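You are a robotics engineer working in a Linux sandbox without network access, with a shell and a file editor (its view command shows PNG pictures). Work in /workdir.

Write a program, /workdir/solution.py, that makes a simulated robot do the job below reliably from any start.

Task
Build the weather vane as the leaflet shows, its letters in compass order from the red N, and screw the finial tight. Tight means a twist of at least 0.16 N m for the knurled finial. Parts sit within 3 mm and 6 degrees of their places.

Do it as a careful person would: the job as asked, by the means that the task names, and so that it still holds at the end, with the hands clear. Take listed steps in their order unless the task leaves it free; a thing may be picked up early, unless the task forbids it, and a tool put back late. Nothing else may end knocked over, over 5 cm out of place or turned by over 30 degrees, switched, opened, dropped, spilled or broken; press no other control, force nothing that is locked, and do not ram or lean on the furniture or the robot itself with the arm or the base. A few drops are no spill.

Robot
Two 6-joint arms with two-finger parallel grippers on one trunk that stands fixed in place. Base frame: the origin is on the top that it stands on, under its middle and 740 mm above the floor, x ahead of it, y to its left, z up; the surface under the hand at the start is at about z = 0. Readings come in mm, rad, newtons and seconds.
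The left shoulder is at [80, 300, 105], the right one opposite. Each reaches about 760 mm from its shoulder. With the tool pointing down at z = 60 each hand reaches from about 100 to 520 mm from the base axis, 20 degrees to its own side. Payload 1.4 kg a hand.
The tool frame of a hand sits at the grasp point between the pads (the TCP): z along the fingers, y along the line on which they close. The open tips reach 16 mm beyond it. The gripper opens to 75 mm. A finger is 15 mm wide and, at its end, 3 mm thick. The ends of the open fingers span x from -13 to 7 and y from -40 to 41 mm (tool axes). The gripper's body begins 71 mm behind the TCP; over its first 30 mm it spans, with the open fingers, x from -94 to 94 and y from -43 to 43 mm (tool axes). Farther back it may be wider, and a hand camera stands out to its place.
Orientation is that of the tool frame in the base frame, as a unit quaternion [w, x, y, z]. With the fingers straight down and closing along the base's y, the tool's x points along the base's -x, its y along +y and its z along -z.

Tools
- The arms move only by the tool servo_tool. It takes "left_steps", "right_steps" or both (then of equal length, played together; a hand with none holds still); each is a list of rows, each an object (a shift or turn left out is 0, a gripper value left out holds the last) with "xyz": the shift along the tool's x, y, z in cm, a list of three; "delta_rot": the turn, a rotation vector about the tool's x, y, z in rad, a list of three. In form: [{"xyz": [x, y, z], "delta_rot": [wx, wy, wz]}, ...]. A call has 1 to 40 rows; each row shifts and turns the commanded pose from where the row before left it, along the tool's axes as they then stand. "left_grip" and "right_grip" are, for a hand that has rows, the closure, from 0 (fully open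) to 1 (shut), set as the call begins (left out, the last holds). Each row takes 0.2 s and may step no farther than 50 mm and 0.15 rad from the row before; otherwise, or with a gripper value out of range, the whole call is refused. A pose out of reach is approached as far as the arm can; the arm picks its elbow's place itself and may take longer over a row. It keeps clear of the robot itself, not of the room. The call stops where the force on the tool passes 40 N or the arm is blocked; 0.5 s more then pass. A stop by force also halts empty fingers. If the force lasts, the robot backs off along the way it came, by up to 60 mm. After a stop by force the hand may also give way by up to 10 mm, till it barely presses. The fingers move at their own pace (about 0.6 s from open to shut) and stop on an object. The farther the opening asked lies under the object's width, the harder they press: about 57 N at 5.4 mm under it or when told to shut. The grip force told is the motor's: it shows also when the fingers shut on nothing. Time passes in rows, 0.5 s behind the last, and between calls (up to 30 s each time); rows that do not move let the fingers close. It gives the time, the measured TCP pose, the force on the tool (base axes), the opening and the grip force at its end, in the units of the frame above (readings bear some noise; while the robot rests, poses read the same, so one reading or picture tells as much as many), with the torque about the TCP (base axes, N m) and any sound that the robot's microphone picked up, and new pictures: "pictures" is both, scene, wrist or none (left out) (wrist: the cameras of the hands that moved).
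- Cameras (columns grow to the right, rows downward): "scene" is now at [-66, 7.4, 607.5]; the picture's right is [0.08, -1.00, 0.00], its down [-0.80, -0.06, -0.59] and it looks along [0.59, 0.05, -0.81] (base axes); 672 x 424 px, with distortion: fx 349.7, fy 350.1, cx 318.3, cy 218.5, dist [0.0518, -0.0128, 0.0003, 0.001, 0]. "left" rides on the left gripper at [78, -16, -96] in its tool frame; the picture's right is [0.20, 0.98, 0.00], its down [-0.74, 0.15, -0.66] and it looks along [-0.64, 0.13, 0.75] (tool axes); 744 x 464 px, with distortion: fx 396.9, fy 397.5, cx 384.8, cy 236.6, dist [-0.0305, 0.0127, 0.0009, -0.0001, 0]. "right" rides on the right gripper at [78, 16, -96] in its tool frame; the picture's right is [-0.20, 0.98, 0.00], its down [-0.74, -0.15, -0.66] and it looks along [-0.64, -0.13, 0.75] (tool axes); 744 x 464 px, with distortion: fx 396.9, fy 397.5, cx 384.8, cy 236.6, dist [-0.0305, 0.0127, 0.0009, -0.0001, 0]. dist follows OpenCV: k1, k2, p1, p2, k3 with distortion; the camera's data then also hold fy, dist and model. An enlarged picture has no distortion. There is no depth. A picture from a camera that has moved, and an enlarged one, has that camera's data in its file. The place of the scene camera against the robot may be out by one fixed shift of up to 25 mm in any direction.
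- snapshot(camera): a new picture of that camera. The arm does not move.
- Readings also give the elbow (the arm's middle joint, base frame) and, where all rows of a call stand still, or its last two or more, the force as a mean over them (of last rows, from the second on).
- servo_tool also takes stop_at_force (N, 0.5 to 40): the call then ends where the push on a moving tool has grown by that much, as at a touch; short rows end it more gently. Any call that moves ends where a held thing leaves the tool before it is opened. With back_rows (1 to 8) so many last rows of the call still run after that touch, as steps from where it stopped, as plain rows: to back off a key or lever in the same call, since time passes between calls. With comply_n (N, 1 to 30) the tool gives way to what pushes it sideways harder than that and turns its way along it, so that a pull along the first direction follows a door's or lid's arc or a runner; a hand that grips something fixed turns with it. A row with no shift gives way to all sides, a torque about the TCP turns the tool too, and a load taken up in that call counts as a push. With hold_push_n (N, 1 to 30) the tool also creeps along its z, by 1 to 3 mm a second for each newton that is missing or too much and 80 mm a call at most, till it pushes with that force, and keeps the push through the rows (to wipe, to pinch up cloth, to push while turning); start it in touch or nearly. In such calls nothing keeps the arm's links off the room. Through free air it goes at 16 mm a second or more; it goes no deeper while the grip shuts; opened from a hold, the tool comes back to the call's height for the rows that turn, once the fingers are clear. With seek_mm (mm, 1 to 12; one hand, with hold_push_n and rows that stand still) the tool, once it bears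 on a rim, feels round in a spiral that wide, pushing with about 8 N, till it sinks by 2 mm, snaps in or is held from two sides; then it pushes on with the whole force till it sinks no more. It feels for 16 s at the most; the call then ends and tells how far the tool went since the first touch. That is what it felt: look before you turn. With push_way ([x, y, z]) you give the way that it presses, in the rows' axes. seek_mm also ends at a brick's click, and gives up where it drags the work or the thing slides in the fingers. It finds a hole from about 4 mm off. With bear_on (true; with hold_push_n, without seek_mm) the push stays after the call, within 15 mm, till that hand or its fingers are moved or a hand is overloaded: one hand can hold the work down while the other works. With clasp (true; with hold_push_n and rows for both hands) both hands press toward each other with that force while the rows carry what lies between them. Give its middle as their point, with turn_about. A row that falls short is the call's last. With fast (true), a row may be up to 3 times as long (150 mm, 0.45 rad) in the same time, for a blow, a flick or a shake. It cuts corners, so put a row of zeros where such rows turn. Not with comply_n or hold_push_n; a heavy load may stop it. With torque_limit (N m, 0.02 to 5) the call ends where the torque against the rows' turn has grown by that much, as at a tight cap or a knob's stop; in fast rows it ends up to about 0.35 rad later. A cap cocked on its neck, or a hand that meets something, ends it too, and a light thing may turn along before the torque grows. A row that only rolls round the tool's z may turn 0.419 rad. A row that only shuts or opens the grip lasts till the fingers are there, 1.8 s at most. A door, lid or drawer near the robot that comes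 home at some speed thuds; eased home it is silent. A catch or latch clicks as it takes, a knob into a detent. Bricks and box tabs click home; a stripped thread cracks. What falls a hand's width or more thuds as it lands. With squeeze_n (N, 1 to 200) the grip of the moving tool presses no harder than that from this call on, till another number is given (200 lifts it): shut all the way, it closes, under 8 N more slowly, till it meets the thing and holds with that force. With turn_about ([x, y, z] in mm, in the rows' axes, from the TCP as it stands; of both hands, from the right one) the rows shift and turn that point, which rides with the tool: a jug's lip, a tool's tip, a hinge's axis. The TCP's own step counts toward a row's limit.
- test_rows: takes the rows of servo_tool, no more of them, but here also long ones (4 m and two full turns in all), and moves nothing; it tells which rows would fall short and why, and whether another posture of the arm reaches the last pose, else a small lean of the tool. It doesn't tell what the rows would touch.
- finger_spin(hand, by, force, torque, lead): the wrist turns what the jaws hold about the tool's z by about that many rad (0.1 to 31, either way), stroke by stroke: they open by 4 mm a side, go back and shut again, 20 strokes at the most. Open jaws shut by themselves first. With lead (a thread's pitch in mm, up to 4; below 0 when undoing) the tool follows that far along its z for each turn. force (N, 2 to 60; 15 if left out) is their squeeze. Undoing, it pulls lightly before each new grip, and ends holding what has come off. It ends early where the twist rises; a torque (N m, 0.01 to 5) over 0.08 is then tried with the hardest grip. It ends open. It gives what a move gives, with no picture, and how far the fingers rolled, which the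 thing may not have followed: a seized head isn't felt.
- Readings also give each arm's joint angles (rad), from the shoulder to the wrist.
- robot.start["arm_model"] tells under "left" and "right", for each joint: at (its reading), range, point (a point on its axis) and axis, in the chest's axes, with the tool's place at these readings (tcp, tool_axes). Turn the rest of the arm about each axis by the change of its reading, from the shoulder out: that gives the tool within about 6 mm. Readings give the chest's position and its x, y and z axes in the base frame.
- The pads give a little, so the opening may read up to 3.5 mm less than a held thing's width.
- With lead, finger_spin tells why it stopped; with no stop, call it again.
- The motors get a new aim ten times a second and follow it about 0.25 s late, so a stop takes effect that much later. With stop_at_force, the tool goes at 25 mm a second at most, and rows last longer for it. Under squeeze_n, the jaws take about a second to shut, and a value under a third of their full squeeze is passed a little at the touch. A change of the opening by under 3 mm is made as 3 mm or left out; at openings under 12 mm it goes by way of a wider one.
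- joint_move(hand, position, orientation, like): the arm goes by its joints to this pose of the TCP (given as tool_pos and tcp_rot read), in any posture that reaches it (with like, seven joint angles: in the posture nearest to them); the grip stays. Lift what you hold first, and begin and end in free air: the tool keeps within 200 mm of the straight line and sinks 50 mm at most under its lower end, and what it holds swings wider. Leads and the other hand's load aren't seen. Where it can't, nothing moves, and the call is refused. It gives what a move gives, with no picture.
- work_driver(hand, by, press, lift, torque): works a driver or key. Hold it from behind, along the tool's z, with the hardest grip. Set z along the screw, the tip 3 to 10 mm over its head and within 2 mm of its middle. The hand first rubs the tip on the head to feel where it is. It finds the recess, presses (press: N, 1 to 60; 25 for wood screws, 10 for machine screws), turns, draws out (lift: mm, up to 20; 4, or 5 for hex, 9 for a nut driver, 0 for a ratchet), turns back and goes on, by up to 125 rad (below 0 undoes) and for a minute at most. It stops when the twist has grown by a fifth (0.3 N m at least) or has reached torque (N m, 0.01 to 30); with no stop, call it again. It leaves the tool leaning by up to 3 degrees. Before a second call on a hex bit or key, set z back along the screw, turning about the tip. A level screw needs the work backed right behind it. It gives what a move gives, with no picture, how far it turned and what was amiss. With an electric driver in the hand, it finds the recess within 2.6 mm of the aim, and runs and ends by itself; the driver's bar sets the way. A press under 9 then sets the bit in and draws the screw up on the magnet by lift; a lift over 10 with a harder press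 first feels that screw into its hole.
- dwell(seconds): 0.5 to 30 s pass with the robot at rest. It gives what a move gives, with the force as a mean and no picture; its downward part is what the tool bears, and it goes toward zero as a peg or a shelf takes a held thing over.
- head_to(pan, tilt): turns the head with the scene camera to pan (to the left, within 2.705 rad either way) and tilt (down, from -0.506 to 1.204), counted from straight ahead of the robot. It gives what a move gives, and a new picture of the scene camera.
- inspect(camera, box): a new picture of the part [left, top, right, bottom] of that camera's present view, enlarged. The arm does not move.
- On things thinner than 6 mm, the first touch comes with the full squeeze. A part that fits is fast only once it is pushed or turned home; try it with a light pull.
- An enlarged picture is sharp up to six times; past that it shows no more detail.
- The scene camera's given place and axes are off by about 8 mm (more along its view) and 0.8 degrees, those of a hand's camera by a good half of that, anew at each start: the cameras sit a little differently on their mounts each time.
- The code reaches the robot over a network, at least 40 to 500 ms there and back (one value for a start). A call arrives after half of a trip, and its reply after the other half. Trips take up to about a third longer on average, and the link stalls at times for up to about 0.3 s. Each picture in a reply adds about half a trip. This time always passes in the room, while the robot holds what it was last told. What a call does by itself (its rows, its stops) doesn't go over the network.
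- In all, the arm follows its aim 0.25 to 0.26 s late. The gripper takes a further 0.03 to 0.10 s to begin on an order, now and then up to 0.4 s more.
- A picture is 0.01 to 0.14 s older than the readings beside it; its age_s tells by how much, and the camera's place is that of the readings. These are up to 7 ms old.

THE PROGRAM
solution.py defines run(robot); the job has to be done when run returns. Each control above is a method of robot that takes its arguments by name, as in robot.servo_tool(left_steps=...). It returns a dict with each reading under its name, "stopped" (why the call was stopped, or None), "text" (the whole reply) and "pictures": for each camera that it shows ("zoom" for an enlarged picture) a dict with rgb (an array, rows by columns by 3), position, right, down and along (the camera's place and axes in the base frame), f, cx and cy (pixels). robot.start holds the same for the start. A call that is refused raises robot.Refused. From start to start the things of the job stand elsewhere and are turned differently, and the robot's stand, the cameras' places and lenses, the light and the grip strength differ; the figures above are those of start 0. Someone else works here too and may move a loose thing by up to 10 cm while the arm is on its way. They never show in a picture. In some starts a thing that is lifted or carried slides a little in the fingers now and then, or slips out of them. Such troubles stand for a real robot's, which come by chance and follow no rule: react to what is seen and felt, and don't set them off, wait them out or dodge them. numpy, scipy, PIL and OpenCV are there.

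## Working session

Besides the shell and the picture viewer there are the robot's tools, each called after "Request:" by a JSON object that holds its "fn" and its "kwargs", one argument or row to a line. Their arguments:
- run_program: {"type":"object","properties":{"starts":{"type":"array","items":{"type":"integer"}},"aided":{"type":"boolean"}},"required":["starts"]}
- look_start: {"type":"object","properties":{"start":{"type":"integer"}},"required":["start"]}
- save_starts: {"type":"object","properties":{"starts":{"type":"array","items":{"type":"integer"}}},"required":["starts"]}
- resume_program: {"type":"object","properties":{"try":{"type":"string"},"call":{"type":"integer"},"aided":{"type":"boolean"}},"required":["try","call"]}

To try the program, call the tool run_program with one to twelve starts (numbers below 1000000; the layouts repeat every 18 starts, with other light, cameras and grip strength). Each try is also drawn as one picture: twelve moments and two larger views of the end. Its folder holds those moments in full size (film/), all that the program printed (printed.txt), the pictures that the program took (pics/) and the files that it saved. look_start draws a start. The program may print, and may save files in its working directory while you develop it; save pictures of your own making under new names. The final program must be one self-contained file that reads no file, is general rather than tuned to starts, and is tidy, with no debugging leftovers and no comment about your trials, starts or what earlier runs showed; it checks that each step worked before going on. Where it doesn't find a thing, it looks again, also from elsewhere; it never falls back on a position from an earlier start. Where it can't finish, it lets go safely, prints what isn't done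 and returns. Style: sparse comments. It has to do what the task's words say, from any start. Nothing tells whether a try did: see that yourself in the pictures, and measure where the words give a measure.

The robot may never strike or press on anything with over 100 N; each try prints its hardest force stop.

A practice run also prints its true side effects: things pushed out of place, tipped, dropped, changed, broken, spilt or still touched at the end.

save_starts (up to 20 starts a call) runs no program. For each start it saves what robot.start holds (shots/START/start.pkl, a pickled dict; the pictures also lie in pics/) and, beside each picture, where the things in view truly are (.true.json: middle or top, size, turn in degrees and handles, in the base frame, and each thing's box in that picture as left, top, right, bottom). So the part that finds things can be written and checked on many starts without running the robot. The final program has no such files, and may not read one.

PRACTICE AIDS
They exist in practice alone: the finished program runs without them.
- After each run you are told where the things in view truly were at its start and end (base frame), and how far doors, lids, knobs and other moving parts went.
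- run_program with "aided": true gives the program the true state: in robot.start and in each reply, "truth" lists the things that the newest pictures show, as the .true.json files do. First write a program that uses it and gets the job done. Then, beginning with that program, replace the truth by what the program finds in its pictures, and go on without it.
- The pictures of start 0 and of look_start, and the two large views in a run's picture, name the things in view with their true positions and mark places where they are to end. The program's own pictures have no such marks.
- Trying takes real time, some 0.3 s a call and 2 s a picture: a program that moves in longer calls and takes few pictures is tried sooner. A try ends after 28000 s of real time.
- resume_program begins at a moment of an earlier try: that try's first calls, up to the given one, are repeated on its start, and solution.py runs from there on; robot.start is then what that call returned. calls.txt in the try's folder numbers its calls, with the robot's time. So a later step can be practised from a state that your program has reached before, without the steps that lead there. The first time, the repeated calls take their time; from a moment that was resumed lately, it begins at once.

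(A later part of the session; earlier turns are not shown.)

```bash
sed -n 2090,2480p /tmp/final.py
```

```text
    sectors = np.round(heading(normal) / (PI / 8)).astype(int) % 8
    maps = view.edge_maps(4)
    swings = np.linspace(-span, span, 2 * int(span / 0.01) + 1)
    turns = np.stack(grid(swings, swings, swings[::2]), 1)
    scores = []
    for R in np.array_split(Rot.from_rotvec(turns).as_matrix(), len(swings)):
        x, y = np.clip((view.pixels(rays @ R) + 0.5) / 4, 0, view.size // 4 - 1).astype(int).T
        scores.append(weight @ maps[sectors[:, None], y, x])
    scores, found = np.concatenate(scores) * (1 - 0.1 * (turns ** 2).sum(1) / span ** 2), []
    for _ in range(6):
        found.append(turns[scores.argmax()])
        scores[np.linalg.norm(turns - found[-1], axis=1) < 2 * DEG] = 0
    return found


def rocked(kind, angles):
    """Turns of a part about its own axes, by some degrees either way, that leave most of its edges near their places."""
    return [turning(rot(axis * angle * DEG), kind.solid.P.mean(0)) for angle in angles for axis in (EY, -EY, EX, -EX, EZ, -EZ)]


class Observer:
    def __init__(self, rig, bench):
        self.rig, self.bench, self.arms = rig, bench, rig.arms

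    def travel(self, arm, goal, opening=None, clear=True):
        """Takes an arm to a posture; the other arm is parked first if it is in the way."""
        bench, width, load = self.bench, opening or arm.opening, arm.load()
        self.rig.aim = arm, goal
        shared, alone = (bench.obstacles(arm, alone=a).of_arm(arm, goal[None], width, load)[0] for a in (False, True))
        if alone < -2 or arm.margin(goal) < 0.01:
            raise Trouble(f'the {arm.hand} arm has no room where it has to go')
        path = find_path(arm, goal, bench.obstacles(arm), width, load) if shared >= min(alone, 15) else None
        if path is None and clear:
            self.park(arm.other(), False)
            return self.travel(arm, goal, opening, False)
        if path is None:
            raise Trouble(f'the {arm.hand} arm finds no free way')
        arm.follow(path[1:], 170, learn=0.5, **arm.jaws(opening))
        if joint_margin(arm.order) > 0.1:
            arm.sync(arm.order)

    def arrive(self, arm, T, away, opening=None):
        """Takes a hand to T and locates it. Where that is narrow, it first stops short, along the vector away, and locates it there."""
        Q = ik(arm, shifted(T, np.arange(4)[:, None] * 20 * away))
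        room = self.bench.obstacles(arm, alone=True).of_arm(arm, Q, opening or arm.opening, arm.load())
        k = np.argmax(np.minimum(room, 16) - np.arange(4) - 50 * (arm.margin(Q) < 0.05))
        self.rig.aim = arm, Q[0]
        if room[0] < -2 or arm.margin(Q[0]) < 0.01:
            raise Trouble(f'the {arm.hand} arm has no room where it has to go')
        self.travel(arm, Q[k], opening)
        if k:
            self.locate(arm)
            arm.come(T, -20 * k * away, 60)
        return self.locate(arm)

    def park(self, arm, clear=True):
        if norm(arm.q - PARK[arm.hand]) > 0.15:
            self.travel(arm, PARK[arm.hand], clear=clear)

    def calibrate_camera(self, arm):
        """Finds where a hand's camera sits against its fingers."""
        pairs = []
        for opening in (25, OPEN):
            arm.grip(opening)
            tips = [(x, y * (opening / 2 + 8), z) for x in (-25, 7) for y in (-1, 1) for z in (-20, 16)]
            view = self.rig.look(arm.hand, apply(arm.frame.T, tips), 10)
            view.blockers = []
            pairs += [(view, Frame(finger.T, arm.frame, solid=finger.solid)) for finger in arm.fingers]
        Fit([], [], search=10, pairs=pairs, loose={arm.mount: (4, 4, 4, 0.4, 0.4, 0.4)})

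    def calibrate_arm(self, arm):
        """Learns an arm's reading error from postures high over the large things."""
        large = [t for t in self.bench.things if t.kind.colour in ('green', 'wood')]
        for thing in sorted(large, key=lambda t: -SIDE[arm.hand] * t.T[1, 3]):
            Q, _, cost = self.posts(arm, thing.T[:3, 3], (380, 440, 500), (36, 46, 56))
            if np.isfinite(cost.min()):
                self.travel(arm, Q[cost.argmin()])
                view, seen = self.locate(arm)
                if seen and thing.kind is CUP_RACK:
                    self.check_rack(arm, view, thing, seen)
        self.park(arm)

    def check_rack(self, arm, view, rack, seen):
        """Finds which way round the cup rack stands."""
        start, found = rack.T, []
        for turn in (0, PI):
            rack.T = start @ pose(R=rz(turn))
            fit = Fit([view, self.bench.sight.view], list({rack, *seen}), 0, WIDE_REACHES, 300, others=self.bench.things, loose={rack: FLAT, arm.frame: NEW_POSE})
            found.append((fit.support(rack), rack.T, arm.frame.T))
            fit.undo()
        _, rack.T, arm.frame.T = max(found, key=lambda f: f[0])
        arm.learn()

    def locate(self, arm):
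        """Finds a hand's true pose from the known things that its camera sees; gives the view and those things."""
        view = self.rig.enlarge(arm.hand, vec(0, 0), self.rig.size(arm.hand))
        return view, self.locate_in(arm, view)

    def locate_in(self, arm, view):
        eye, start = view.frame.world(), arm.frame.T
        near = [t for t in self.bench.things if t.kind is not LEAFLET and all(t is not a.held for a in self.arms.values())
                and view.inside(view.project(t.balls()[:, :3])).mean() > 0.05 and norm(t.middle() - eye[:3, 3]) < 700]
        best = 0, start, []
        for turn in camera_turns(view, near, (5 if arm.fixes else 10) * DEG):
            arm.frame.T = turning(rot(eye[:3, :3] @ turn), eye[:3, 3]) @ start
            arm.frame.expect(start, NEW_POSE if arm.fixes else 2 * vec(*NEW_POSE))
            fit = Fit([view], near, search=18, reaches=(9, 7, 5, 3.5, 2.5, 1.8), most=110, others=[arm.held] * bool(arm.held))
            sure = [t for t in near if fit.support(t) > 0.5]
            bounds = (9, 3.5 * DEG) if len(sure) < 2 else (12 + len(sure), (3.5 + 0.4 * len(sure)) * DEG)
            likely = any(max(np.divide(apart(T, arm.frame.T), bounds)) < 1 for T in (start, fk(arm, arm.read + arm.bias)))
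            if (likely or len(sure) > 1 and not arm.fixes) and arm.plausible() and sum(map(fit.seen, sure)) > 150 and fit.crosswise(*sure) > 18:
                best = max(best, (fit.support(), arm.frame.T, sure), key=lambda b: b[0])
            if best[0] > 0.65:
                break
        arm.frame.T = best[1] if best[0] > 0.5 else start
        if best[0] > 0.5:
            arm.learn()
        arm.update()
        return best[2] if best[0] > 0.5 else []

    def views_of(self, arms, P, spare):
        return [self.rig.look(camera, P, spare) for camera in ['scene'] + [arm.hand for arm in arms]]

    def measure(self, arms, views, bodies, loose, search=3.0, context=()):
        """Fits bodies and hands to views from the scene camera and the cameras of some arms, the working one first."""
        pairs = list(context) + [(view, body) for view in views for body in bodies]
        pairs += [(view, finger) for view in views for finger in arms[0].fingers if view.frame is not arms[0].mount]
        others = [t for t in self.bench.things if t not in bodies]
        loose = {**{arm.frame: AT_REST for arm in arms}, arms[0].frame: NEAR_POSE, **loose}
        fit = Fit([], bodies, search, (3.5, 2.5, 1.6, 1.0, 0.7) if search > 4 else (2.0, 1.3, 0.9, 0.7), 240, pairs, others, loose)
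        return fit

    def posts(self, arm, target, distances, rises):
        """Postures, the present one first, from which a hand's camera would face a point; the camera's poses; their costs."""
        distance, azimuth, rise = grid(distances, np.arange(-2.2, 2.21, 0.2) + heading(target - BASE[arm.hand]), vec(*rises) * DEG)
        R = tool_rot(azimuth, 62 * DEG - rise)
        sight = (rz(azimuth) @ ry(rise))[..., 0]
        Q = ik(arm, pose(target - sight * distance[:, None] - R @ arm.mount.T[:3, 3], R))
        Q = np.vstack([arm.q, Q[arm.margin(Q) > 0.17]])
        eyes = fk(arm, Q) @ arm.mount.T
        ray = target - eyes[:, :3, 3]
        fit = (unit(ray) * (fk(arm, Q)[:, :3, :3] @ ry(-28 * DEG) @ EZ)).sum(1) > 0.992
        obstacles = self.bench.obstacles(arm, alone=True, extra=self.bench.swept([CUP, FISH, *LETTERS]))
        fit[fit] = obstacles.of_arm(arm, Q[fit], OPEN) > 24
        cost = np.linalg.norm(ray, axis=1) / 250 + 2 * (unit(ray) @ unit(target - self.rig.scene.world()[:3, 3])) ** 2
        return Q, eyes[:, :3, 3], np.where(fit, cost + arm.shyness(fk(arm, Q)), np.inf)

    def hidden_share(self, eyes, P, blockers):
        """For each eye, the share of some points that is hidden by solids at their poses."""
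        shares = np.zeros(len(eyes))
        for k, eye in enumerate(eyes):
            shares[k] = np.any([solid.hides(apply(inv(T), eye), apply(inv(T), P), grow=1) for solid, T in blockers] + [0 * P[:, 0]], 0).mean()
        return shares

    def look_out(self, P, distances, part=None):
        """Takes a free hand to where its camera sees some points well; gives the arm and its view of the table."""
        options, target = [], P.mean(0)
        blockers = [(t.solid, t.world()) for t in self.bench.things if t is not part and norm(t.middle() - target) < t.solid.radius + 120]
        for arm in [a for a in self.arms.values() if a.held is None]:
            Q, eyes, cost = self.posts(arm, target, distances, (30, 42, 54, 66))
            live = np.argsort(cost)[:min(50, np.isfinite(cost).sum())]
            cost[live] += 5 * self.hidden_share(eyes[live], P, blockers)
            if part and part.kind is FISH:
                cost[live] += 4 - 4 * abs(unit(eyes[live] - target) @ part.T[:3, 1])
            options += [(cost[k], arm, Q[k]) for k in live]
        if not options:
            return None, None
        _, arm, q = min(options, key=lambda o: o[0])
        self.travel(arm, q, OPEN)
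        return arm, Sight(self.locate(arm)[0], self.bench.wall)

    def examine(self, part):
        """Looks at a loose part from close by; one that isn't there is forgotten."""
        bench, kind = self.bench, part.kind
        part.checked, seen = True, Thing(kind, part.T)
        arm, close = self.look_out(apply(part.T, core_of(kind)[::3]), (180, 220, 270, 330), part)
        if arm:
            self.best_pose(arm, part, close)
        if part.quality < 0.4:
            bench.things.remove(part)
            bench.ghosts = bench.ghosts[-9:] + [seen]
            raise Trouble(f'the {kind.name} is not where it was seen')
        if arm:
            arm.learn()
        if arm and kind is FISH:
            self.right_way_up(arm, part)

    def best_pose(self, arm, part, close):
        """Gives a loose part the pose that fits a close view and the scene camera's picture best."""
        bench, kind = self.bench, part.kind
        others = [t for t in bench.things if t is not part and (t.parent or norm(t.middle() - part.middle()) < t.solid.radius + 160)]
        sights, starts = [close, bench.sight][:2 - part.disturbed], [part.T]
        frees = [sight.free(kind.colour, others, BASES) for sight in sights]
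        for sight, free in zip(sights, frees):
            around = free & sight.mask(np.r_[part.middle(), kind.solid.radius / 2 + 20][None])
            for seed in sight.seeds(around, 8.0, 1):
                starts += [t.T for leaning in (False, True) for _, t in sight.best(kind, seed, free, others, leaning)[:3]]

        def rated(T):
            thing = Thing(kind, T)
            fit = Fit([s.view for s in sights], [thing], 14, WIDE_REACHES[1:], 200, others=others, loose={thing: (10, 10, 8, 10, 10, 10), arm.frame: AT_REST})
            ratings = []
            for sight, free, outline in zip(sights, frees, fit.outlines):
                thing.quality = sight.quality(outline, others)
                ratings.append(sight.rate(thing, free, others))
            result = np.average(ratings, weights=(2, 1)[:len(sights)]), thing.T, arm.frame.T
            fit.undo()
            return result

        found = [rated(T) for T in starts]
        for _ in range(2):
            rating, T, _ = max(found, key=lambda f: f[0])
            found += [rated(T @ S) for S in rocked(kind, (13, 28))] if 0.25 < rating < 0.62 else []
        part.quality, T, arm.frame.T = max(found, key=lambda f: f[0])
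        part.T = T

    def right_way_up(self, arm, fish):
        """The fish's eye is above its middle line."""
        view = self.rig.look(arm.hand, apply(fish.T, [(x, 0, z) for x in (-70, -20) for z in (-5, 31)]), 6)
        flipped = fish.T @ pose((0, 0, 26), rx(PI))
        patch = np.stack(grid(np.arange(-8, 8.1, 0.5), [0], np.arange(-5, 5.1, 0.5)), 1) + (-36, 0, 13)
        u = view.project(apply(fish.T, patch)).astype(np.float32)
        light = cv2.remap(view.smooth[..., 0], u[:, :1], u[:, 1:], cv2.INTER_LINEAR)[:, 0]
        dark = light < 0.6 * np.median(light)
        if dark.sum() > 6 and patch[dark, 2].mean() < 12:
            fish.T = flipped

    def look_around(self):
        """Searches the table with the hands' cameras till all parts are known."""
        bench = self.bench
        scene = bench.sight
        pixels = [scene.view.project(apply(bench.foot.T, (0, 0, z))) for z in (100, 0)]
        for colour in dict.fromkeys(kind.colour for kind in bench.missing(PARTS)):
            pixels += scene.seeds(scene.free(colour, bench.things, BASES), 8.0, 1)
        for spot in [scene.view.on_level(u, 0) for u in pixels] + [vec(x, y, 0) for x in (480, 230) for y in (0, 260, -260, 450, -450)]:
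            if not bench.missing(PARTS):
                return
            arm, sight = self.look_out(spot + ring(50, 5, 8), (280, 340, 400))
            if arm:
                known = list(bench.things)
                bench.hunt(sight)
                for thing in bench.things:
                    thing.disturbed |= thing not in known


# ---------------------------------------------------------------- taking and fitting one part

IN_HAND, STANDING, LYING = (1.5, 0.6, 1.5, 2, 3, 2), (2, 2, 0.6, 0.5, 0.5, 4), (2.5, 2.5, 1.5, 4, 4, 4)
LIGHT_GRIP, FIRM_GRIP, TWISTS, PITCH = 15.0, 36.0, (0.25, 0.29, 0.32, 0.32), 1.25
SQUEEZE, DRAW = 30.0, 28.0
WAYS_OUT = (BACK, 0, 0), (BACK, 0, 12), (BACK / 2, 0, 0), (24, 16, 0), (24, -16, 0), (BACK / 2, 0, 25), (0, 0, 30)


def swung(part, degrees):
    """The pose of a held part after a turn between the finger tips."""
    return turning(rot(degrees * DEG), vec(-2, 0, 10)) @ part.T


class Worker(Observer):
    def find_hub(self, hub, arms):
        """Finds how a hub is turned, which may be any way; gives the views."""
        views = self.views_of(arms, apply(hub.world(), np.vstack([ring(100, z, 8) for z in (0, 65)])), 12)
        self.bench.find_turn(hub, views, PI if self.bench.on(hub) else hub.kind.period / 2)
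        return views

    def find_part(self, arm, part, context=None):
        """Measures a hand against a part that it is about to take; a context comes with a hand that has only just arrived."""
        bench, new = self.bench, context is not None
        hub = [t for t in part.chain() if t.kind in WAYS and t.parent]
        if hub and new:
            views = self.find_hub(hub[0], [arm])
        else:
            P = np.vstack([t.balls()[:, :3] for t in [part] + hub] + [apply(arm.frame.T, [(0, 0, 10)])])
            views = self.views_of([arm], P, 22 if new else 11)
        bodies, loose = bench.mounted(part, True) if part.parent else ([part], {part: STANDING if part.T[2, 2] > 0.9999 else LYING})
        tries = [(part.T, search, {**loose, arm.frame: NEW_POSE if search > 3 else NEAR_POSE}) for search in (3.0, 9.0, 20.0)[new:]]
        if new and loose[part] is LYING:
            tries += [(part.T @ S, 9.0, tries[0][2]) for S in rocked(part.kind, [12])]
        fit = self.best_fit([arm], views, bodies, tries, 0.72 if new else 0.6, context or ())
        doubts = [fit.seen(part, *hub, view=view) > 70 and fit.support(part, *hub, view=view) < least for view, least in zip(views, (0.3, 0.44))]
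        if fit.support(part, *hub) < 0.42 or any(doubts):
            fit.undo()
            part.checked = bool(hub)
            raise Trouble(f'the {part.kind.name} is not where it was')
        arm.learn()
        bench.reseat()

    def approach(self, plan, play=PLAY):
        """Brings the open fingers round a part."""
        arm, part, opening = plan.arm, plan.part, plan.width + 2 * play

        def tool(back):
            return backed(part.world() @ plan.symmetry @ plan.grasp, back)

        whole, seen = self.arrive(arm, tool(BACK), -tool(0)[:3, 2], opening)
        context = [(whole, t) for t in seen if t is not part and t.parent is None]
        for attempt in itertools.count():
            self.find_part(arm, part, None if attempt else context)
            miss = (inv(tool(14)) @ arm.frame.T)[:3, 3]
            if attempt and norm(miss[:2]) < 0.9 + 0.4 * attempt + (play - PLAY) / 3:
                break
            if attempt == 6:
                part.checked = part.parent is not None
                raise Trouble(f'the hand does not line up with the {part.kind.name}')
            Q = ik(arm, np.array([tool(14), tool(0)]))
            if self.bench.obstacles(arm, [part]).of_arm(arm, Q, opening).min() < -2 or arm.margin(Q).min() < 0.02:
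                raise Trouble(f'the {part.kind.name} lies otherwise than was thought')
            arm.come(tool(14), tool(0)[:3, 2] * 16)
        arm.follow(arm.line(tool(0)), 40)

    def pick(self, plan):
        arm, part = plan.arm, plan.part
        self.approach(plan)
        off = (inv(part.world() @ plan.symmetry @ plan.grasp) @ arm.frame.T)[:3, 3]
        arm.grip(0, SQUEEZE)
        part.checked = False
        if arm.shut_past(plan.width) or arm.opening > plan.width + 3:
            arm.grip(plan.width + 2 * PLAY)
            raise Trouble(f'the fingers missed the {part.kind.name}')
        lifted = shifted(arm.frame.T, LIFT * EZ)
        rack, seat = self.bench.socket_of(part)
        arm.take(part, inv(plan.grasp @ pose(off * (1, 0, 1))), plan.width)
        if rack:
            self.draw(arm, rack, seat)
        arm.follow(arm.line(lifted), 45)
        self.find_in_hand([arm])
        if rack:
            self.bench.plant(rack)

    def draw(self, arm, rack, seat):
        """Rocks a peg out of its socket; where it binds, the light rack comes along and is set down again."""
        part, flat, t = arm.held, rack.T, np.linspace(0, 1, 61)[:, None]
        home, tool = part.world(), arm.frame.T
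        level = pose(home[:3, 3], rz(heading(home[:3, 0])))
        far_end = vec(0, -math.copysign(125, seat[1]), 0)
        hanging = flat @ turning(rx(math.asin(DRAW / (seat - far_end)[1])), far_end)
        for rocking in (3, 4.5, 6):
            swings = Rot.from_rotvec(rocking * DEG * np.sin(2 * PI * t * (5, 3, 2)) * (1, 1, 0.5)).as_matrix()
            arm.follow(ik(arm, level @ pose(DRAW * t * EZ + vec(0, 0, -9) - swings @ vec(0, 0, -9), swings) @ inv(part.T)), 70)
            views = self.views_of([arm], apply(flat, seat + np.vstack([ring(60, z, 8) for z in (-32, 30)])), 5)
            fit = self.best_fit([arm], views, [rack], [(T, 9.0, {rack: (4, 4, 3, 2, 2, 3)}) for T in (flat, hanging)], 1.0)
            stayed = apply(rack.T, seat)[2] < seat[2] + 8 and fit.support(rack) > 0.52
            fit.undo()
            if stayed:
                return
            arm.follow(arm.line(tool), 40)
        self.let_go(arm, None, home)
        raise Trouble(f'the {part.kind.name} sticks in its rack')

    def best_fit(self, arms, views, bodies, tries, enough, context=()):
        """Fits bodies till each view agrees well enough; a try is a pose of the first, a search and what may move."""
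        part, start, found = bodies[0], bodies[0].T, []
        for part.T, search, loose in tries:
            fit = self.measure(arms, views, bodies, loose, search, context)
            least = min([o.support() for o in fit.outlines if o.body in bodies and o.weight.sum() > max(20, 0.15 * fit.seen(o.body))], default=0)
            worth = fit.support() + fit.support(part) + least + 0.6 * fit.contrast(*bodies) - 0.02 * min(len(found), 3)
            found.append((worth, fit, {frame: frame.T for frame in fit.before}))
            fit.before[part] = start
            fit.undo()
            if least > enough:
                break
        _, fit, poses = max(found, key=lambda f: f[0])
        for frame, T in poses.items():
            frame.T = T
        return fit

    def find_in_hand(self, arms):
        """Measures how a part sits in the fingers, also if it has slid or swung in them."""
        arm, part = arms[0], arms[0].held
        views = self.views_of(arms, part.balls()[:, :3], 22)
        swings = [EY * a for a in (0, 12, -12, 25, -25, 40, -40, 60, -60)]
        swings += [part.T[:3, 0] * a for a in (15, -15, 35, -35, 60, -60) if arm.width < 7]
        fit = self.best_fit(arms, views, [part], [(swung(part, swing), 10.0, {part: (3, 1, 3, 4, 6, 4)}) for swing in swings], 0.58)
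        if fit.support(part) < 0.42:
            fit.undo()
            raise Trouble(f'the {part.kind.name} is not seen in the fingers')
        arm.learn()
        for watcher in arms[1:]:
            watcher.update()

    def watch_post(self, plan, arm):
        """A posture in which the idle arm is out of the way and its camera sees the place where a part engages."""
        worker, site, mouth = plan.arm, plan.site, plan.site.mouth()
        pick, hover = plan.part.world() @ plan.symmetry @ plan.grasp, site.goal(site.entry) @ plan.grasp
        poses = [pick, shifted(pick, 90 * EZ), shifted(hover, 40 * EZ), site.goal(plan.height) @ plan.grasp]
        poses += [turning(rz(-a), mouth) @ hover for a in np.linspace(0, plan.turn or FIRST_STROKE, 5) if site.way == 'screw']
        work = ik(worker, np.array(poses))
        work = np.vstack([work, np.linspace(work[1], work[2], 6)])
        Q, eyes, cost = self.posts(arm, mouth, (190, 230, 280, 340, 400, 470), (-4, 8, 20, 32, 45))
        centres, radii = arm_balls(arm, Q)
        room = ball_gaps(centres, radii, worker.balls(work)).min(1)
```

```bash
sed -n 2480,2800p /tmp/final.py
```

```text
        room = ball_gaps(centres, radii, worker.balls(work)).min(1)
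        lines = np.vstack([beads(P, self.rig.scene.world()[:3, 3], 22) for P in (mouth, pick[:3, 3])])
        cost += np.where(room > 30, 30 * np.exp(-abs(room) / 25), np.inf) + 3 * (ball_gaps(centres, radii, lines).min(1) < 0)
        cost += 2 * (unit(mouth - eyes) @ unit(mouth - (hover @ worker.mount.T)[:3, 3])) ** 2
        cost[0] -= 1.0
        blockers = [(BODIES[worker.hand], hover)] + [(f, hover @ pose(s * plan.width / 2 * EY)) for s, f in FINGERS.items()]
        blockers += [(t.solid, t.world()) for t in self.bench.things if t.parent and t is not plan.part and site.way == 'peg' and t is not site.host]
        live = np.argsort(cost)[:min(60, np.isfinite(cost).sum())]
        cost[live] += 8 * self.hidden_share(eyes[live], mouth + np.vstack([ring(6, z, 4) for z in (-6, 1, 8, 16)]), blockers)
        return Q[live[cost[live].argmin()]] if len(live) else None

    def post_watcher(self, plan):
        """Sends the idle arm to watch, if it can; gives the arms whose cameras see the site."""
        arm = plan.arm.other()
        q = None if arm.held else self.watch_post(plan, arm)
        if q is None:
            self.park(arm)
            return [plan.arm]
        if norm(q - arm.q) > 1e-6:
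            self.travel(arm, q)
            self.locate(arm)
            views = self.views_of([arm], plan.site.mouth() + np.vstack([ring(25, z, 4) for z in (-80, 20)]), 15)
            bodies, loose = self.site_bodies(plan.site, views)
            fit = self.best_fit([arm], views, bodies, [(bodies[0].T, search, {**loose, arm.frame: NEW_POSE}) for search in (7.0, 16.0, 28.0)], 0.7)
            if fit.support(view=views[1]) < 0.6 or not arm.plausible():
                fit.undo()
            arm.learn()
        return [plan.arm, arm]

    def site_bodies(self, site, views=None):
        """The things that mark a site, and how far a fit may move them; with views, a hub's turn is looked for anew."""
        if views and site.way == 'peg':
            self.bench.find_turn(site.host, views, 0.5)
        bodies, loose = self.bench.mounted(site.host)
        return bodies + [t for t in self.bench.on(self.bench.foot)[-3:] if t.kind in ROUND], loose

    def gauge(self, plan, arms, search=3.0, new=False):
        """Measures a held part against its site: how far its leading end is from the seat, and how it is turned."""
        part, site = plan.part, plan.site
        tip = vec(0, 0, -PEG * (site.way == 'peg'))
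        if new:
            self.bench.plant(self.bench.foot)
        views = self.views_of(arms, apply(part.world(), tip) + np.vstack([ring(20, z, 4) for z in (-30, 45)]), 8 + search)
        bodies, loose = self.site_bodies(site, new and views)
        loose[part] = IN_HAND
        wide = {**loose, **{arm.frame: NEW_POSE if new or arm is arms[0] else NEAR_POSE for arm in arms}}
        tries = [(part.T, search, {**loose, arms[0].frame: NEW_POSE if new else NEAR_POSE}), (part.T, 8.0, wide), (part.T, 16.0, wide)]
        tries += [(swung(part, 5 * axis), 10.0, wide) for axis in (EY, -EY, EX, -EX, EZ, -EZ) if new]
        fit = self.best_fit(arms, views, [part] + bodies, tries, 0.68)
        if len(arms) > 1 and fit.seen(part, view=views[2]) > 30 and fit.support(part, view=views[2]) + fit.contrast(part, view=views[2]) < 0.85:
            fit.undo()
            self.best_fit(arms[:1], views[:2], [part] + bodies, tries[:1], 0.68)
            Fit(views[2:], [part] + bodies + arms[0].fingers, 50, WIDE_REACHES, 150, loose={arms[1].frame: 2 * vec(*NEW_POSE)})
            fit = self.best_fit(arms, views, [part] + bodies, [(part.T, search, wide) for search in (5.0, 10.0)], 0.68)
        if fit.support(part) < 0.42 or fit.support(site.host) < 0.35:
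            fit.undo()
            self.bench.plant(self.bench.foot)
            self.find_in_hand(arms)
            fit = self.measure(arms, views, [part] + bodies, wide, 12.0)
            if fit.support(site.host) < 0.3:
                fit.undo()
                raise Trouble(f'the {site.host.kind.name} is not where it was')
        if not all(watcher.plausible() for watcher in arms[1:]):
            fit.undo()
            return self.gauge(plan, arms[:1], search, new)
        for arm in arms:
            arm.learn()
        off = inv(site.goal()) @ part.world()
        return apply(off, tip) - tip, rotvec(off[:3, :3])

    def engage(self, plan, arms):
        """Lines a held part up over its site and lowers it till it is seen to have entered."""
        arm, part, site = plan.arm, plan.part, plan.site

        def tool(height):
            T = site.goal(height) @ inv(part.T)
            if reach_cost(arm, [T[None]], 0.01)[0] == np.inf:
                raise Trouble(f'the {part.kind.name} sits badly in the fingers')
            return T

        self.arrive(arm, tool(site.entry + HOVER), EZ)
        depth, enough = (4.5, 2.0) if site.way == 'screw' else (7.0, 3.0)
        for attempt in range(4):
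            arm.come(tool(site.entry + 13), -12 * EZ)
            for each in arms if attempt else []:
                self.locate(each)
            self.gauge(plan, arms, 9.0, True)
            for k in range(7):
                arm.come(tool(site.entry + 4.5), -15 * EZ)
                at, turn = self.gauge(plan, arms)
                slack = 1 + 0.12 * k
                if norm(at[:2]) < 0.8 * slack and norm(turn[:2]) < 1.2 * DEG * slack and (site.way != 'peg' or abs(turn[2]) < 2.5 * DEG * slack):
                    break
            if norm(at[:2]) > 2.5:
                continue
            arm.go_on(shifted(arm.frame.T, (site.entry - depth - at[2]) * EZ))
            for shake in (1.1, 1.3, None):
                at, turn = self.gauge(plan, arms, 6.0)
                if at[2] < site.entry - enough and norm(at[:2]) < 2.0:
                    return at[2]
                if not shake or norm(at[:2]) > 3.0:
                    break
                arm.shake_to(tool(site.entry - depth), shake)
        raise Trouble(f'the {part.kind.name} does not go in')

    def let_go(self, arm, host, T):
        part, width = arm.held, arm.width
        part.T, part.parent, arm.held = T, host, None
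        arm.grip(width + 2 * PLAY)
        self.back_off(arm)

    def back_off(self, arm):
        """Draws a hand out along its fingers, or aslant or upward where that is freer."""
        T, obstacles, options = arm.frame.T, self.bench.obstacles(arm), []
        for k, (back, aside, up) in enumerate(WAYS_OUT):
            Q = arm.line(shifted(T @ pose((aside, 0, -back)), up * EZ))
            gap = obstacles.of_arm(arm, np.vstack([arm.q, Q]), arm.opening).clip(None, 6)
            dip = max(0.0, min(gap[0], 0.5) - gap.min())
            options.append((gap[1:].mean() - 3 * dip - 0.4 * k - 50 * (arm.margin(Q).min() < 0), Q))
        arm.follow(max(options, key=lambda option: option[0])[1], 70)

    def lower(self, plan, arms, height):
        """Takes a part that has entered down in growing steps, and rocks it on where it binds."""
        arm, part, site = plan.arm, plan.part, plan.site
        step, stalls, aim = 9.0, 0, heading(site.goal()[:3, 0])
        while height > plan.height + 1:
            goal = max(plan.height - 1.2, height - step)
            if site.way == 'slide':
                site.seat = pose(site.seat[:3, 3], rz(heading(part.world()[:3, 0]) - heading(site.host.world()[:3, 0])))
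            T = site.goal(goal) @ inv(part.T)
            if site.way == 'peg':
                T = turning(rz(aim - heading(site.goal()[:3, 0])), self.bench.foot.T[:3, 3]) @ T
            if step < 9:
                arm.shake_to(T, 1.2)
            else:
                arm.follow(arm.line(T), 40)
            before = height
            *beside, height = self.gauge(plan, arms, 5.0)[0]
            if norm(beside) > 7:
                raise Trouble(f'the {part.kind.name} went down beside its place')
            if height < goal + 3.5:
                height, step = min(height, goal + 1.2), min(50, 2.2 * step)
            elif stalls < 4:
                step, stalls = 6.0, stalls + (height > before - 3)
            elif height > 4:
                raise Trouble(f'the {part.kind.name} binds on its way down')
            else:
                return

    def start_thread(self, plan, arms):
        """Gives the finial its first turn, and takes that back unless it is then seen to be on the mast; gives its height."""
        self.twist(plan.arm, FIRST_STROKE, 1.5)
        try:
            *beside, height = self.gauge(plan, arms, 6.0, True)[0]
            if norm(beside) > 3.5 or height > plan.site.entry - 1.2:
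                raise Trouble('the finial has not taken the thread')
        except Trouble:
            self.twist(plan.arm, -FIRST_STROKE, -4.0)
            raise
        return height

    def place(self, plan):
        arm, part, site = plan.arm, plan.part, plan.site
        arms = self.post_watcher(plan)
        if len(arms) == 1:
            self.arrive(arm, site.goal(site.entry + HOVER) @ inv(part.T), EZ)
            arms = self.post_watcher(plan)
        height = self.engage(plan, arms)
        if site.way == 'screw':
            seat = pose(self.start_thread(plan, arms) * EZ) @ site.seat
        else:
            self.lower(plan, arms, height)
            seat = site.seat @ SAG if site.way == 'peg' else site.seat
        self.let_go(arm, site.host, seat)
        part.checked = False
        self.check_seat(part, arms)

    def check_seat(self, part, arms):
        """Measures a part that was let go of on the vane; one that isn't there is forgotten."""
        views = self.views_of(arms, part.balls()[:, :3], 20)
        if part.kind in (HUB3, HUB4, FISH):
            self.bench.find_turn(part, views, PI if part.kind is FISH else part.kind.period / 2)
        elif part.parent.kind in WAYS:
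            self.bench.find_turn(part.parent, views, 0.7)
        bodies, loose = self.bench.mounted(part)
        loose[part] = (0.4, 0.4, 6, 2, 2, 4)
        fit = self.measure(arms, views, bodies, loose, 7.0)
        if fit.support(part) < 0.4:
            raise Trouble(f'the {part.kind.name} is not seen on the vane')
        part.checked = True
        self.bench.reseat()

    def lay(self, plan):
        """Puts a held part down on the table, as it is thought to sit in the fingers if it can't be seen there."""
        arm, part, site = plan.arm, plan.part, plan.site
        self.arrive(arm, site.goal(site.entry + HOVER) @ inv(part.T), EZ)
        planned = part.T
        try:
            self.find_in_hand([arm])
        except Trouble:
            if arm.shut_past(arm.width):
                raise
        T = site.goal(0.3) @ inv(part.T)
        if apart(planned, part.T)[1] > 0.15 and self.bench.obstacles(arm).of_arm(arm, ik(arm, T[None]), arm.opening)[0] < 0 or reach_cost(arm, [T[None]], 0.01)[0] == np.inf:
            T = site.goal(0.3) @ inv(planned)
            T = shifted(T, (0.3 - apply(T @ part.T, part.solid.points)[:, 2].min()).clip(0) * EZ)
        arm.come(T, -25 * EZ)
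        self.let_go(arm, None, site.seat)
        views = self.views_of([arm], part.balls()[:, :3], 20)
        part.disturbed = True
        part.checked = self.measure([arm], views, [part], {part: STANDING if part.T[2, 2] > 0.9999 else LYING}, 9.0).support(part) > 0.55
        arm.learn()

    def shove(self, plan):
        """Slides a part over the table with the finger tips; where it has got to is looked at afterwards."""
        arm, part = plan.arm, plan.part
        self.park(arm.other())
        self.approach(plan)
        part.T, part.checked, part.disturbed = plan.rest, False, True
        arm.follow(arm.line(shifted(arm.frame.T, plan.shove)), 40)
        self.back_off(arm)

    def twist(self, arm, turn, sink=0.0, speed=90.0):
        """Swings a hand clockwise about the mast."""
        axis, T = self.bench.foot.T[:3, 3], arm.frame.T
        steps = np.linspace(0, 1, int(abs(turn) / 0.05) + 2)[1:]
        arm.follow(ik(arm, np.array([shifted(turning(rz(-turn * t), axis) @ T, -sink * t * EZ) for t in steps])), speed)

    def sweep(self, hub, plan):
        """Turns a hub on the mast by leading it between open fingers."""
        arm = plan.arm
        self.park(arm.other())
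        self.approach(plan, LEAD_PLAY)
        slack = math.copysign(LEAD_PLAY / norm((arm.frame.T - hub.world())[:2, 3]), plan.turn)
        hub.T = hub.T @ pose(R=rz(plan.turn))
        self.twist(arm, -plan.turn - slack / 2, speed=55.0)
        self.back_off(arm)
        self.locate(arm)
        views = self.find_hub(hub, [arm])
        bodies, loose = self.bench.mounted(hub, True)
        fit = self.measure([arm], views, bodies, {**loose, arm.frame: NEW_POSE}, 9.0)
        if fit.support(hub, *self.bench.on(hub)) < 0.42:
            fit.undo()
            raise Trouble(f'the {hub.kind.name} is not seen after its turn')
        arm.learn()
        self.bench.reseat()

    def gauge_finial(self, finial, arms):
        """Measures how far the finial stands above its seat."""
        bench = self.bench
        bench.plant(bench.foot)
        bodies = [finial, bench.on(bench.foot)[-3], bench.foot]
        views = self.views_of(arms, apply(finial.world(), np.vstack([ring(18, z, 4) for z in (-65, 42)])), 10)
        loose = {bench.foot: PLANTED, finial: (0.2, 0.2, 2, 0.5, 0.5, 0.1)}
        wide = {**loose, **{arm.frame: NEW_POSE for arm in arms}}
        fit = self.best_fit(arms, views, bodies, [(finial.T, 5.0, loose), (finial.T, 10.0, wide), (finial.T, 24.0, wide)], 0.55)
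        if fit.support(finial) < 0.42 or finial.T[2, 3] < SEATS[-1] - 1.5:
            fit.undo()
            finial.checked = False
            raise Trouble('the finial is not seen on the mast')
        for arm, view in zip(arms, views[1:]):
            if fit.support(finial, view=view) > 0.42 and (arm is arms[0] or arm.plausible()):
                arm.learn()
            arm.update()
        finial.T = pose(finial.T[2, 3] * EZ, rz(heading(finial.T[:3, 0])))
        return finial.T[2, 3] - SEATS[-1]

    def screw(self, finial):
        """Turns the finial down stroke by stroke, till firm strokes at its seat stop on the twist or take it no farther."""
        plan = plan_strokes(self.bench, finial)
        if plan.cost == np.inf:
            raise Trouble('no hand can turn the finial')
        arm, turn, sink = plan.arm, plan.turn, PITCH * plan.turn / (2 * PI)
        finial.T = pose(finial.T[2, 3] * EZ, rz(plan.start))
        plan.site, arm.width = Site(self.bench.foot, pose(SEATS[-1] * EZ, rz(plan.start)), 6.0, 'screw'), plan.width

        def arc(end, down=0.0):
            start = -heading((inv(finial.world()) @ arm.frame.T @ inv(plan.grasp))[:3, 0] @ rz(-turn / 2)) + turn / 2
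            t = np.linspace(0, 1, int(abs(end - start) / 0.05) + 2)
            return ik(arm, finial.world() @ pose(-down * t[:, None] * EZ, rz(-start - (end - start) * t)) @ plan.grasp)

        arms = self.post_watcher(plan)
        self.approach(plan)
        for k in (1, 2, 3):
            arm.follow(arc(turn * k / 3), 90, learn=0.5)
            height = self.gauge_finial(finial, arms)
        low, idle, checks, stop = height, 0, 0, ''
        while idle < 12 and checks < len(TWISTS):
            arm.follow(arc(0), 210)
            height = self.gauge_finial(finial, arms)
            low, idle = (height, 0) if height < low - 0.25 else (low, idle)
            if height < 1.2 or height < 2.2 and (idle > 3 or 'torque' in stop):
                stop = self.stroke(arm, arc, min(turn, 0.6) if checks else turn, 0.5, FIRM_GRIP, TWISTS[checks])
                checks, idle = checks + ('torque' in stop or not stop and idle > (1 if height < 0.5 else 4)), idle + 1
                continue
            for _ in range(int(np.clip((height - 0.7) / sink, 1, 4))):
                idle += 1
                stop = self.stroke(arm, arc, turn, sink + (1.5 if idle > 5 and height > 6 else 0.5), LIGHT_GRIP, TWISTS[0])
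                if stop:
                    break
                finial.T = shifted(finial.T, -sink * EZ)
        arm.follow(arc(0), 210)
        height = self.gauge_finial(finial, arms)
        self.back_off(arm)
        if checks < len(TWISTS) or height > 1.0:
            raise Trouble(f'the finial stays {height:.1f} mm above its seat')

    def stroke(self, arm, arc, turn, down, squeeze, twist):
        """Grips the finial, swings it round and lets go; tells what, if anything, stopped the swing."""
        if apart(arm.frame.T, fk(arm, arc(0)[-1]))[1] > 0.2:
            arm.follow(arc(0), 210)
        arm.grip(0, squeeze)
        if abs(arm.opening - arm.width + 1) > 2:
            arm.grip(arm.width + 2 * PLAY)
            raise Trouble('the fingers missed the finial')
        try:
            arm.follow(arc(turn, down), 160 if squeeze == LIGHT_GRIP else 100, torque_limit=twist)
        except Stopped as stop:
            return str(stop)
        arm.grip(arm.width + 2 * PLAY)
        return ''
```

```bash
sed -n 2800,3060p /tmp/final.py
```

```text
        return ''


# ---------------------------------------------------------------- the job

EASY, FAIR, POOR, PATIENCE = 7.0, 15.0, 36.0, 8


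class Builder(Worker):
    def __init__(self, rig, bench):
        super().__init__(rig, bench)
        self.tight, self.searched, self.round = False, False, 0

    def due(self):
        """The host of the next parts by the leaflet, and their kinds."""
        bench = self.bench
        stack = bench.on(bench.foot)
        for hub in stack:
            riders = [t.kind for t in bench.on(hub)]
            if len(riders) < WAYS.get(hub.kind, 0):
                return hub, [CUP] if hub.kind is HUB3 else [kind for kind in LETTERS if kind not in riders]
        return bench.foot, list(STACK[len(stack):len(stack) + 1])

    def sites(self, kind, host):
        """Where a part of a kind may go on a host; on the foot, that is with any turn about the mast."""
        if host is self.bench.foot:
            seat = self.bench.seat_of(kind)
            entry, way = (MAST_TOP - seat[2, 3], 'screw' if kind is FINIAL else 'slide') if kind in STACK else (PEG, 'peg')
            return [Site(host, S @ seat, entry, way) for S in turns(24)]
        angles = np.arange(WAYS[host.kind]) * host.kind.period
        for rider in self.bench.on(host):
            at = heading(rider.T[:3, 3])
            if kind is CUP:
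                angles = angles[abs(wrap(angles - at)) > 0.5]
            else:
                angles = angles[abs(wrap(angles - at + (LETTERS.index(kind) - LETTERS.index(rider.kind)) * PI / 2)) < 0.5]
        return [Site(host, pose(R=rz(a)) @ SOCKET, PEG, 'peg') for a in angles]

    def overhang(self, kind):
        """What will stand out from the vane by the time that a part of a kind is taken."""
        level = self.bench.seat_of(kind)[2, 3]
        return self.bench.swept([k for k in (CUP, *LETTERS) if self.bench.seat_of(k)[2, 3] <= level and kind not in LETTERS], True)

    def onward_cost(self, part, without=(), early=False):
        """What it would cost to fit a part from where it lies, with its hub turned to suit."""
        bench, kind = self.bench, part.kind
        free = [t for t in bench.fitted() if kind not in STACK and any(s.kind is (HUB3 if kind is CUP else HUB4) for s in t.chain())]
        options = pick_options(bench, part, without, self.overhang(kind) if early else ())
        return plan_transfer(bench, part, options, self.sites(kind, bench.foot), [*free, *without]).cost

    def next_cost(self, part):
        return min(self.onward_cost(part), 15 + pick_cost(pick_options(self.bench, part)))

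    def risk(self, part):
        """What it will cost to pick a part up once the vane has grown."""
        return pick_cost(pick_options(self.bench, part, extra=self.overhang(part.kind)))

    def clearing(self, kinds):
        """The move, if any is needed, that takes a later part from where the growing vane would shut it in."""
        bench = self.bench
        for part in [t for t in bench.on(None) if t.kind in PARTS and t.kind not in kinds and t.clearings < 2]:
            later = self.risk(part)
            options = pick_options(bench, part) if later > 5.5 else []
            if pick_cost(options) + 1.5 < later:
                plan = plan_put_down(bench, part, options, lambda: self.onward_cost(part, early=True), self.round)
                if plan.cost < np.inf:
                    return plan
        return None

    def choose(self, parts, host):
        """The best next move: straight to the vane, after a turn of the hub, by way of the table, clearing a neighbour, or a shove."""
        bench = self.bench
        options = {part: pick_options(bench, part) for part in parts}
        best = cheaper(plan_transfer(bench, part, options[part], self.sites(part.kind, host)) for part in parts)
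        if best.cost > EASY and host is not bench.foot:
            plans = [plan for part in parts for plan in plan_with_turn(bench, part, options[part], self.sites(part.kind, host))]
            for plan in sorted(plans, key=lambda plan: plan.cost)[:8]:
                if plan.cost >= best.cost or not plan.turn:
                    break
                plan.sweep = self.choose_sweep(host, plan.turn)
                plan.cost += max(0.0, plan.sweep.cost - 8) / 2
                best = cheaper([best, plan])
        for part in parts:
            if best.cost > FAIR:
                plan = plan_put_down(bench, part, options[part], lambda: self.onward_cost(part) + 3, self.round)
                best = cheaper([best, plan])
        for part in parts:
            near = [t for t in bench.on(None) if t.kind in PARTS and t.clearings < 3 and t not in parts and norm(t.middle() - part.middle()) < t.solid.radius + 110]
            for other in near if best.cost > FAIR else []:
                cost = self.onward_cost(part, [other])
                if cost + 5 < best.cost:
                    best = cheaper([best, plan_put_down(bench, other, pick_options(bench, other), lambda: cost + 3 + self.risk(other), self.round)])
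        for part in parts:
            if part.shoves < 7 and (best.cost == np.inf or best.cost > POOR and pick_cost(options[part]) > POOR / 2):
                best = cheaper([best, plan_shove(bench, part, lambda: 10 + self.next_cost(part))])
        return best

    def choose_sweep(self, hub, turn):
        """Leads a hub through as much of a turn as a hand does well at once."""
        plans = [plan_sweep(self.bench, hub, turn / parts) for parts in (1, 1.5, 2, 3, 4.5) if parts == 1 or abs(turn / parts) > 0.3]
        return min(plans, key=lambda plan: plan.cost + 5 * abs(turn / (plan.turn or 1e-6)))

    def begin(self):
        """Calibrates the hands' cameras, parks the arms and surveys the table."""
        for hand, arm in self.arms.items():
            arm.follow([vec(arm.q[0], -0.35, 1.7, 1.25, 0, 0)], 200)
            arm.sync(arm.order)
            arm.follow([vec(-0.3 * SIDE[hand], -0.2, 1.9, 1.3, 0, 0)], 200, learn=0.7)
            self.calibrate_camera(arm)
            arm.follow([vec(SIDE[hand], -0.3, 1.5, 1.3, 0, 0), PARK[hand]], 220, learn=0.7)
        self.rig.turn_head(0.0, 0.9)
        self.bench.survey()
        for arm in self.arms.values():
            self.calibrate_arm(arm)

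    def deliver(self, arm, host, kinds, wish=None):
        """Takes a held part to the vane if it is due and can get there, and else to the table."""
        bench, part = self.bench, arm.held
        if bench.on(host) and host is not bench.foot:
            self.find_hub(host, [arm.other()])
        options = [(arm, inv(part.T)[None], vec(arm.width), vec(0), np.eye(4)[None])]
        if wish and wish.site.way == 'lay':
            plan = plan_transfer(bench, part, options, [wish.site])
        else:
            plan = plan_transfer(bench, part, options, self.sites(part.kind, host)) if part.kind in kinds else Plan()
        if plan.cost > max(FAIR, wish.cost + 5 if wish else 0):
            plan = cheaper([plan, plan_put_down(bench, part, options, lambda: 8 + min(40, self.onward_cost(part, early=True)), self.round)])
        for tilt in (0.3, 0.7, 1.1, 1.5):
            if plan.cost == np.inf:
                plan = plan_put_down(bench, part, options, lambda: 0.0, self.round, tilt)
        if plan.cost == np.inf:
            raise Trouble(f'there is no place for the {part.kind.name}')
        if plan.site.way == 'lay':
            self.lay(plan)
        else:
            self.place(plan)

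    def advance(self):
        """Makes the next move; gives False when there is none left."""
        bench = self.bench
        host, kinds = self.due()
        for arm in self.arms.values():
            if arm.held:
                self.deliver(arm, host, kinds if arm.fumbles < 2 else [])
                return True
        if not kinds:
            return self.finish()
        for part in bench.on(None):
            if part.kind in PARTS and not part.checked:
                self.examine(part)
                return True
        parts = [t for t in bench.on(None) if t.kind in kinds]
        if bench.missing(PARTS) and not (parts and self.searched):
            self.searched = True
            self.look_around()
            if not any(t.kind in kinds for t in bench.on(None)):
                raise Trouble(f'the {kinds[0].name} is not found')
            return True
        plan = host is not bench.foot and self.clearing(kinds) or self.choose(parts, host)
        if plan.cost == np.inf:
            for part in parts:
                part.checked, part.quality = False, part.quality - 0.2
            raise Trouble(f'no hand gets at the {parts[0].kind.name}')
        if plan.shove is not None:
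            plan.part.shoves += 1
            self.shove(plan)
        elif plan.turn:
            self.sweep(host, plan.sweep)
        else:
            plan.part.clearings += plan.part.kind not in kinds
            if plan.site.way != 'lay':
                self.post_watcher(plan)
            self.pick(plan)
            self.deliver(plan.arm, host, kinds, plan)
        return True

    def finish(self):
        """Screws the finial tight and looks the vane over; gives True if something is left to do."""
        bench = self.bench
        if not self.tight:
            self.screw(bench.on(bench.foot)[-1])
            self.tight = True
        for arm in self.arms.values():
            self.park(arm)
        for hub in bench.on(bench.foot):
            for rider in bench.on(hub):
                rider.checked = False
        bench.review()
        return bool(self.due()[1])

    def get_clear(self, arm):
        """Lets go of nothing but air, and draws a hand back from whatever it is near."""
        if arm.held and arm.shut_past(arm.width):
            self.bench.things.remove(arm.held)
            arm.held = None
        if not arm.held and arm.opening < arm.width + PLAY:
            arm.grip(arm.width + 2 * PLAY)
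        if self.bench.obstacles(arm).of_arm(arm, arm.q[None], arm.opening, arm.load())[0] < 12:
            if arm.held:
                over_mast = arm.held.kind in STACK and norm((arm.held.world() - self.bench.foot.T)[:2, 3]) < 30
                arm.follow(arm.line(shifted(arm.frame.T, max(25, (MAST_TOP + 15 - arm.held.world()[2, 3]) * over_mast) * EZ)), 50)
            else:
                self.back_off(arm)

    def recover(self):
        """Gets the hands clear and looks at everything anew."""
        for step in (self.get_clear, self.park):
            for arm in self.arms.values():
                step(arm)
        self.bench.review()

    def build(self):
        """Works till the vane is complete or nothing gets better; gives what is left undone."""
        troubles, most, failed = 0, 0, None
        for self.round in range(self.round, 150):
            learnt = {arm: arm.fixes for arm in self.arms.values()}
            try:
                if self.bench.sight is None:
                    self.begin()
                elif failed:
                    self.recover()
                failed = None
                if not self.advance():
                    return None
            except Exception as trouble:
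                failed, troubles = str(trouble), troubles + 1
                arm, q = self.rig.aim
                arm.mishaps.append(fk(arm, q))
                for arm in self.arms.values():
                    arm.fumbles += 1
                    if learnt[arm]:
                        arm.calibrate(learnt[arm])
            count = len(self.bench.fitted())
            most, troubles = max(most, count), troubles * (count <= most)
            if troubles > PATIENCE:
                break
        return failed or 'the moves ran out'

    def give_up(self):
        """Lays down what is held and parks the arms."""
        for arm in self.arms.values():
            for step in (self.get_clear, lambda arm: arm.held and self.deliver(arm, self.bench.foot, []), self.park):
                try:
                    step(arm)
                except Exception as trouble:
                    print(f'The {arm.hand} hand is not clear: {trouble}')


def run(robot):
    rig = Rig(robot)
    builder = Builder(rig, Bench(rig))
    why = builder.build()
    if why:
        builder.give_up()
        undone = Counter(PARTS) - Counter(t.kind for t in builder.bench.fitted())
        print(f'Stopped: {why}.')
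        print('Not fitted:', ', '.join(kind.name for kind in undone.elements()) or 'nothing', '- the finial is', 'tight.' if builder.tight else 'not tight.')
    else:
        print('The weather vane is built and its finial is tight.')
```

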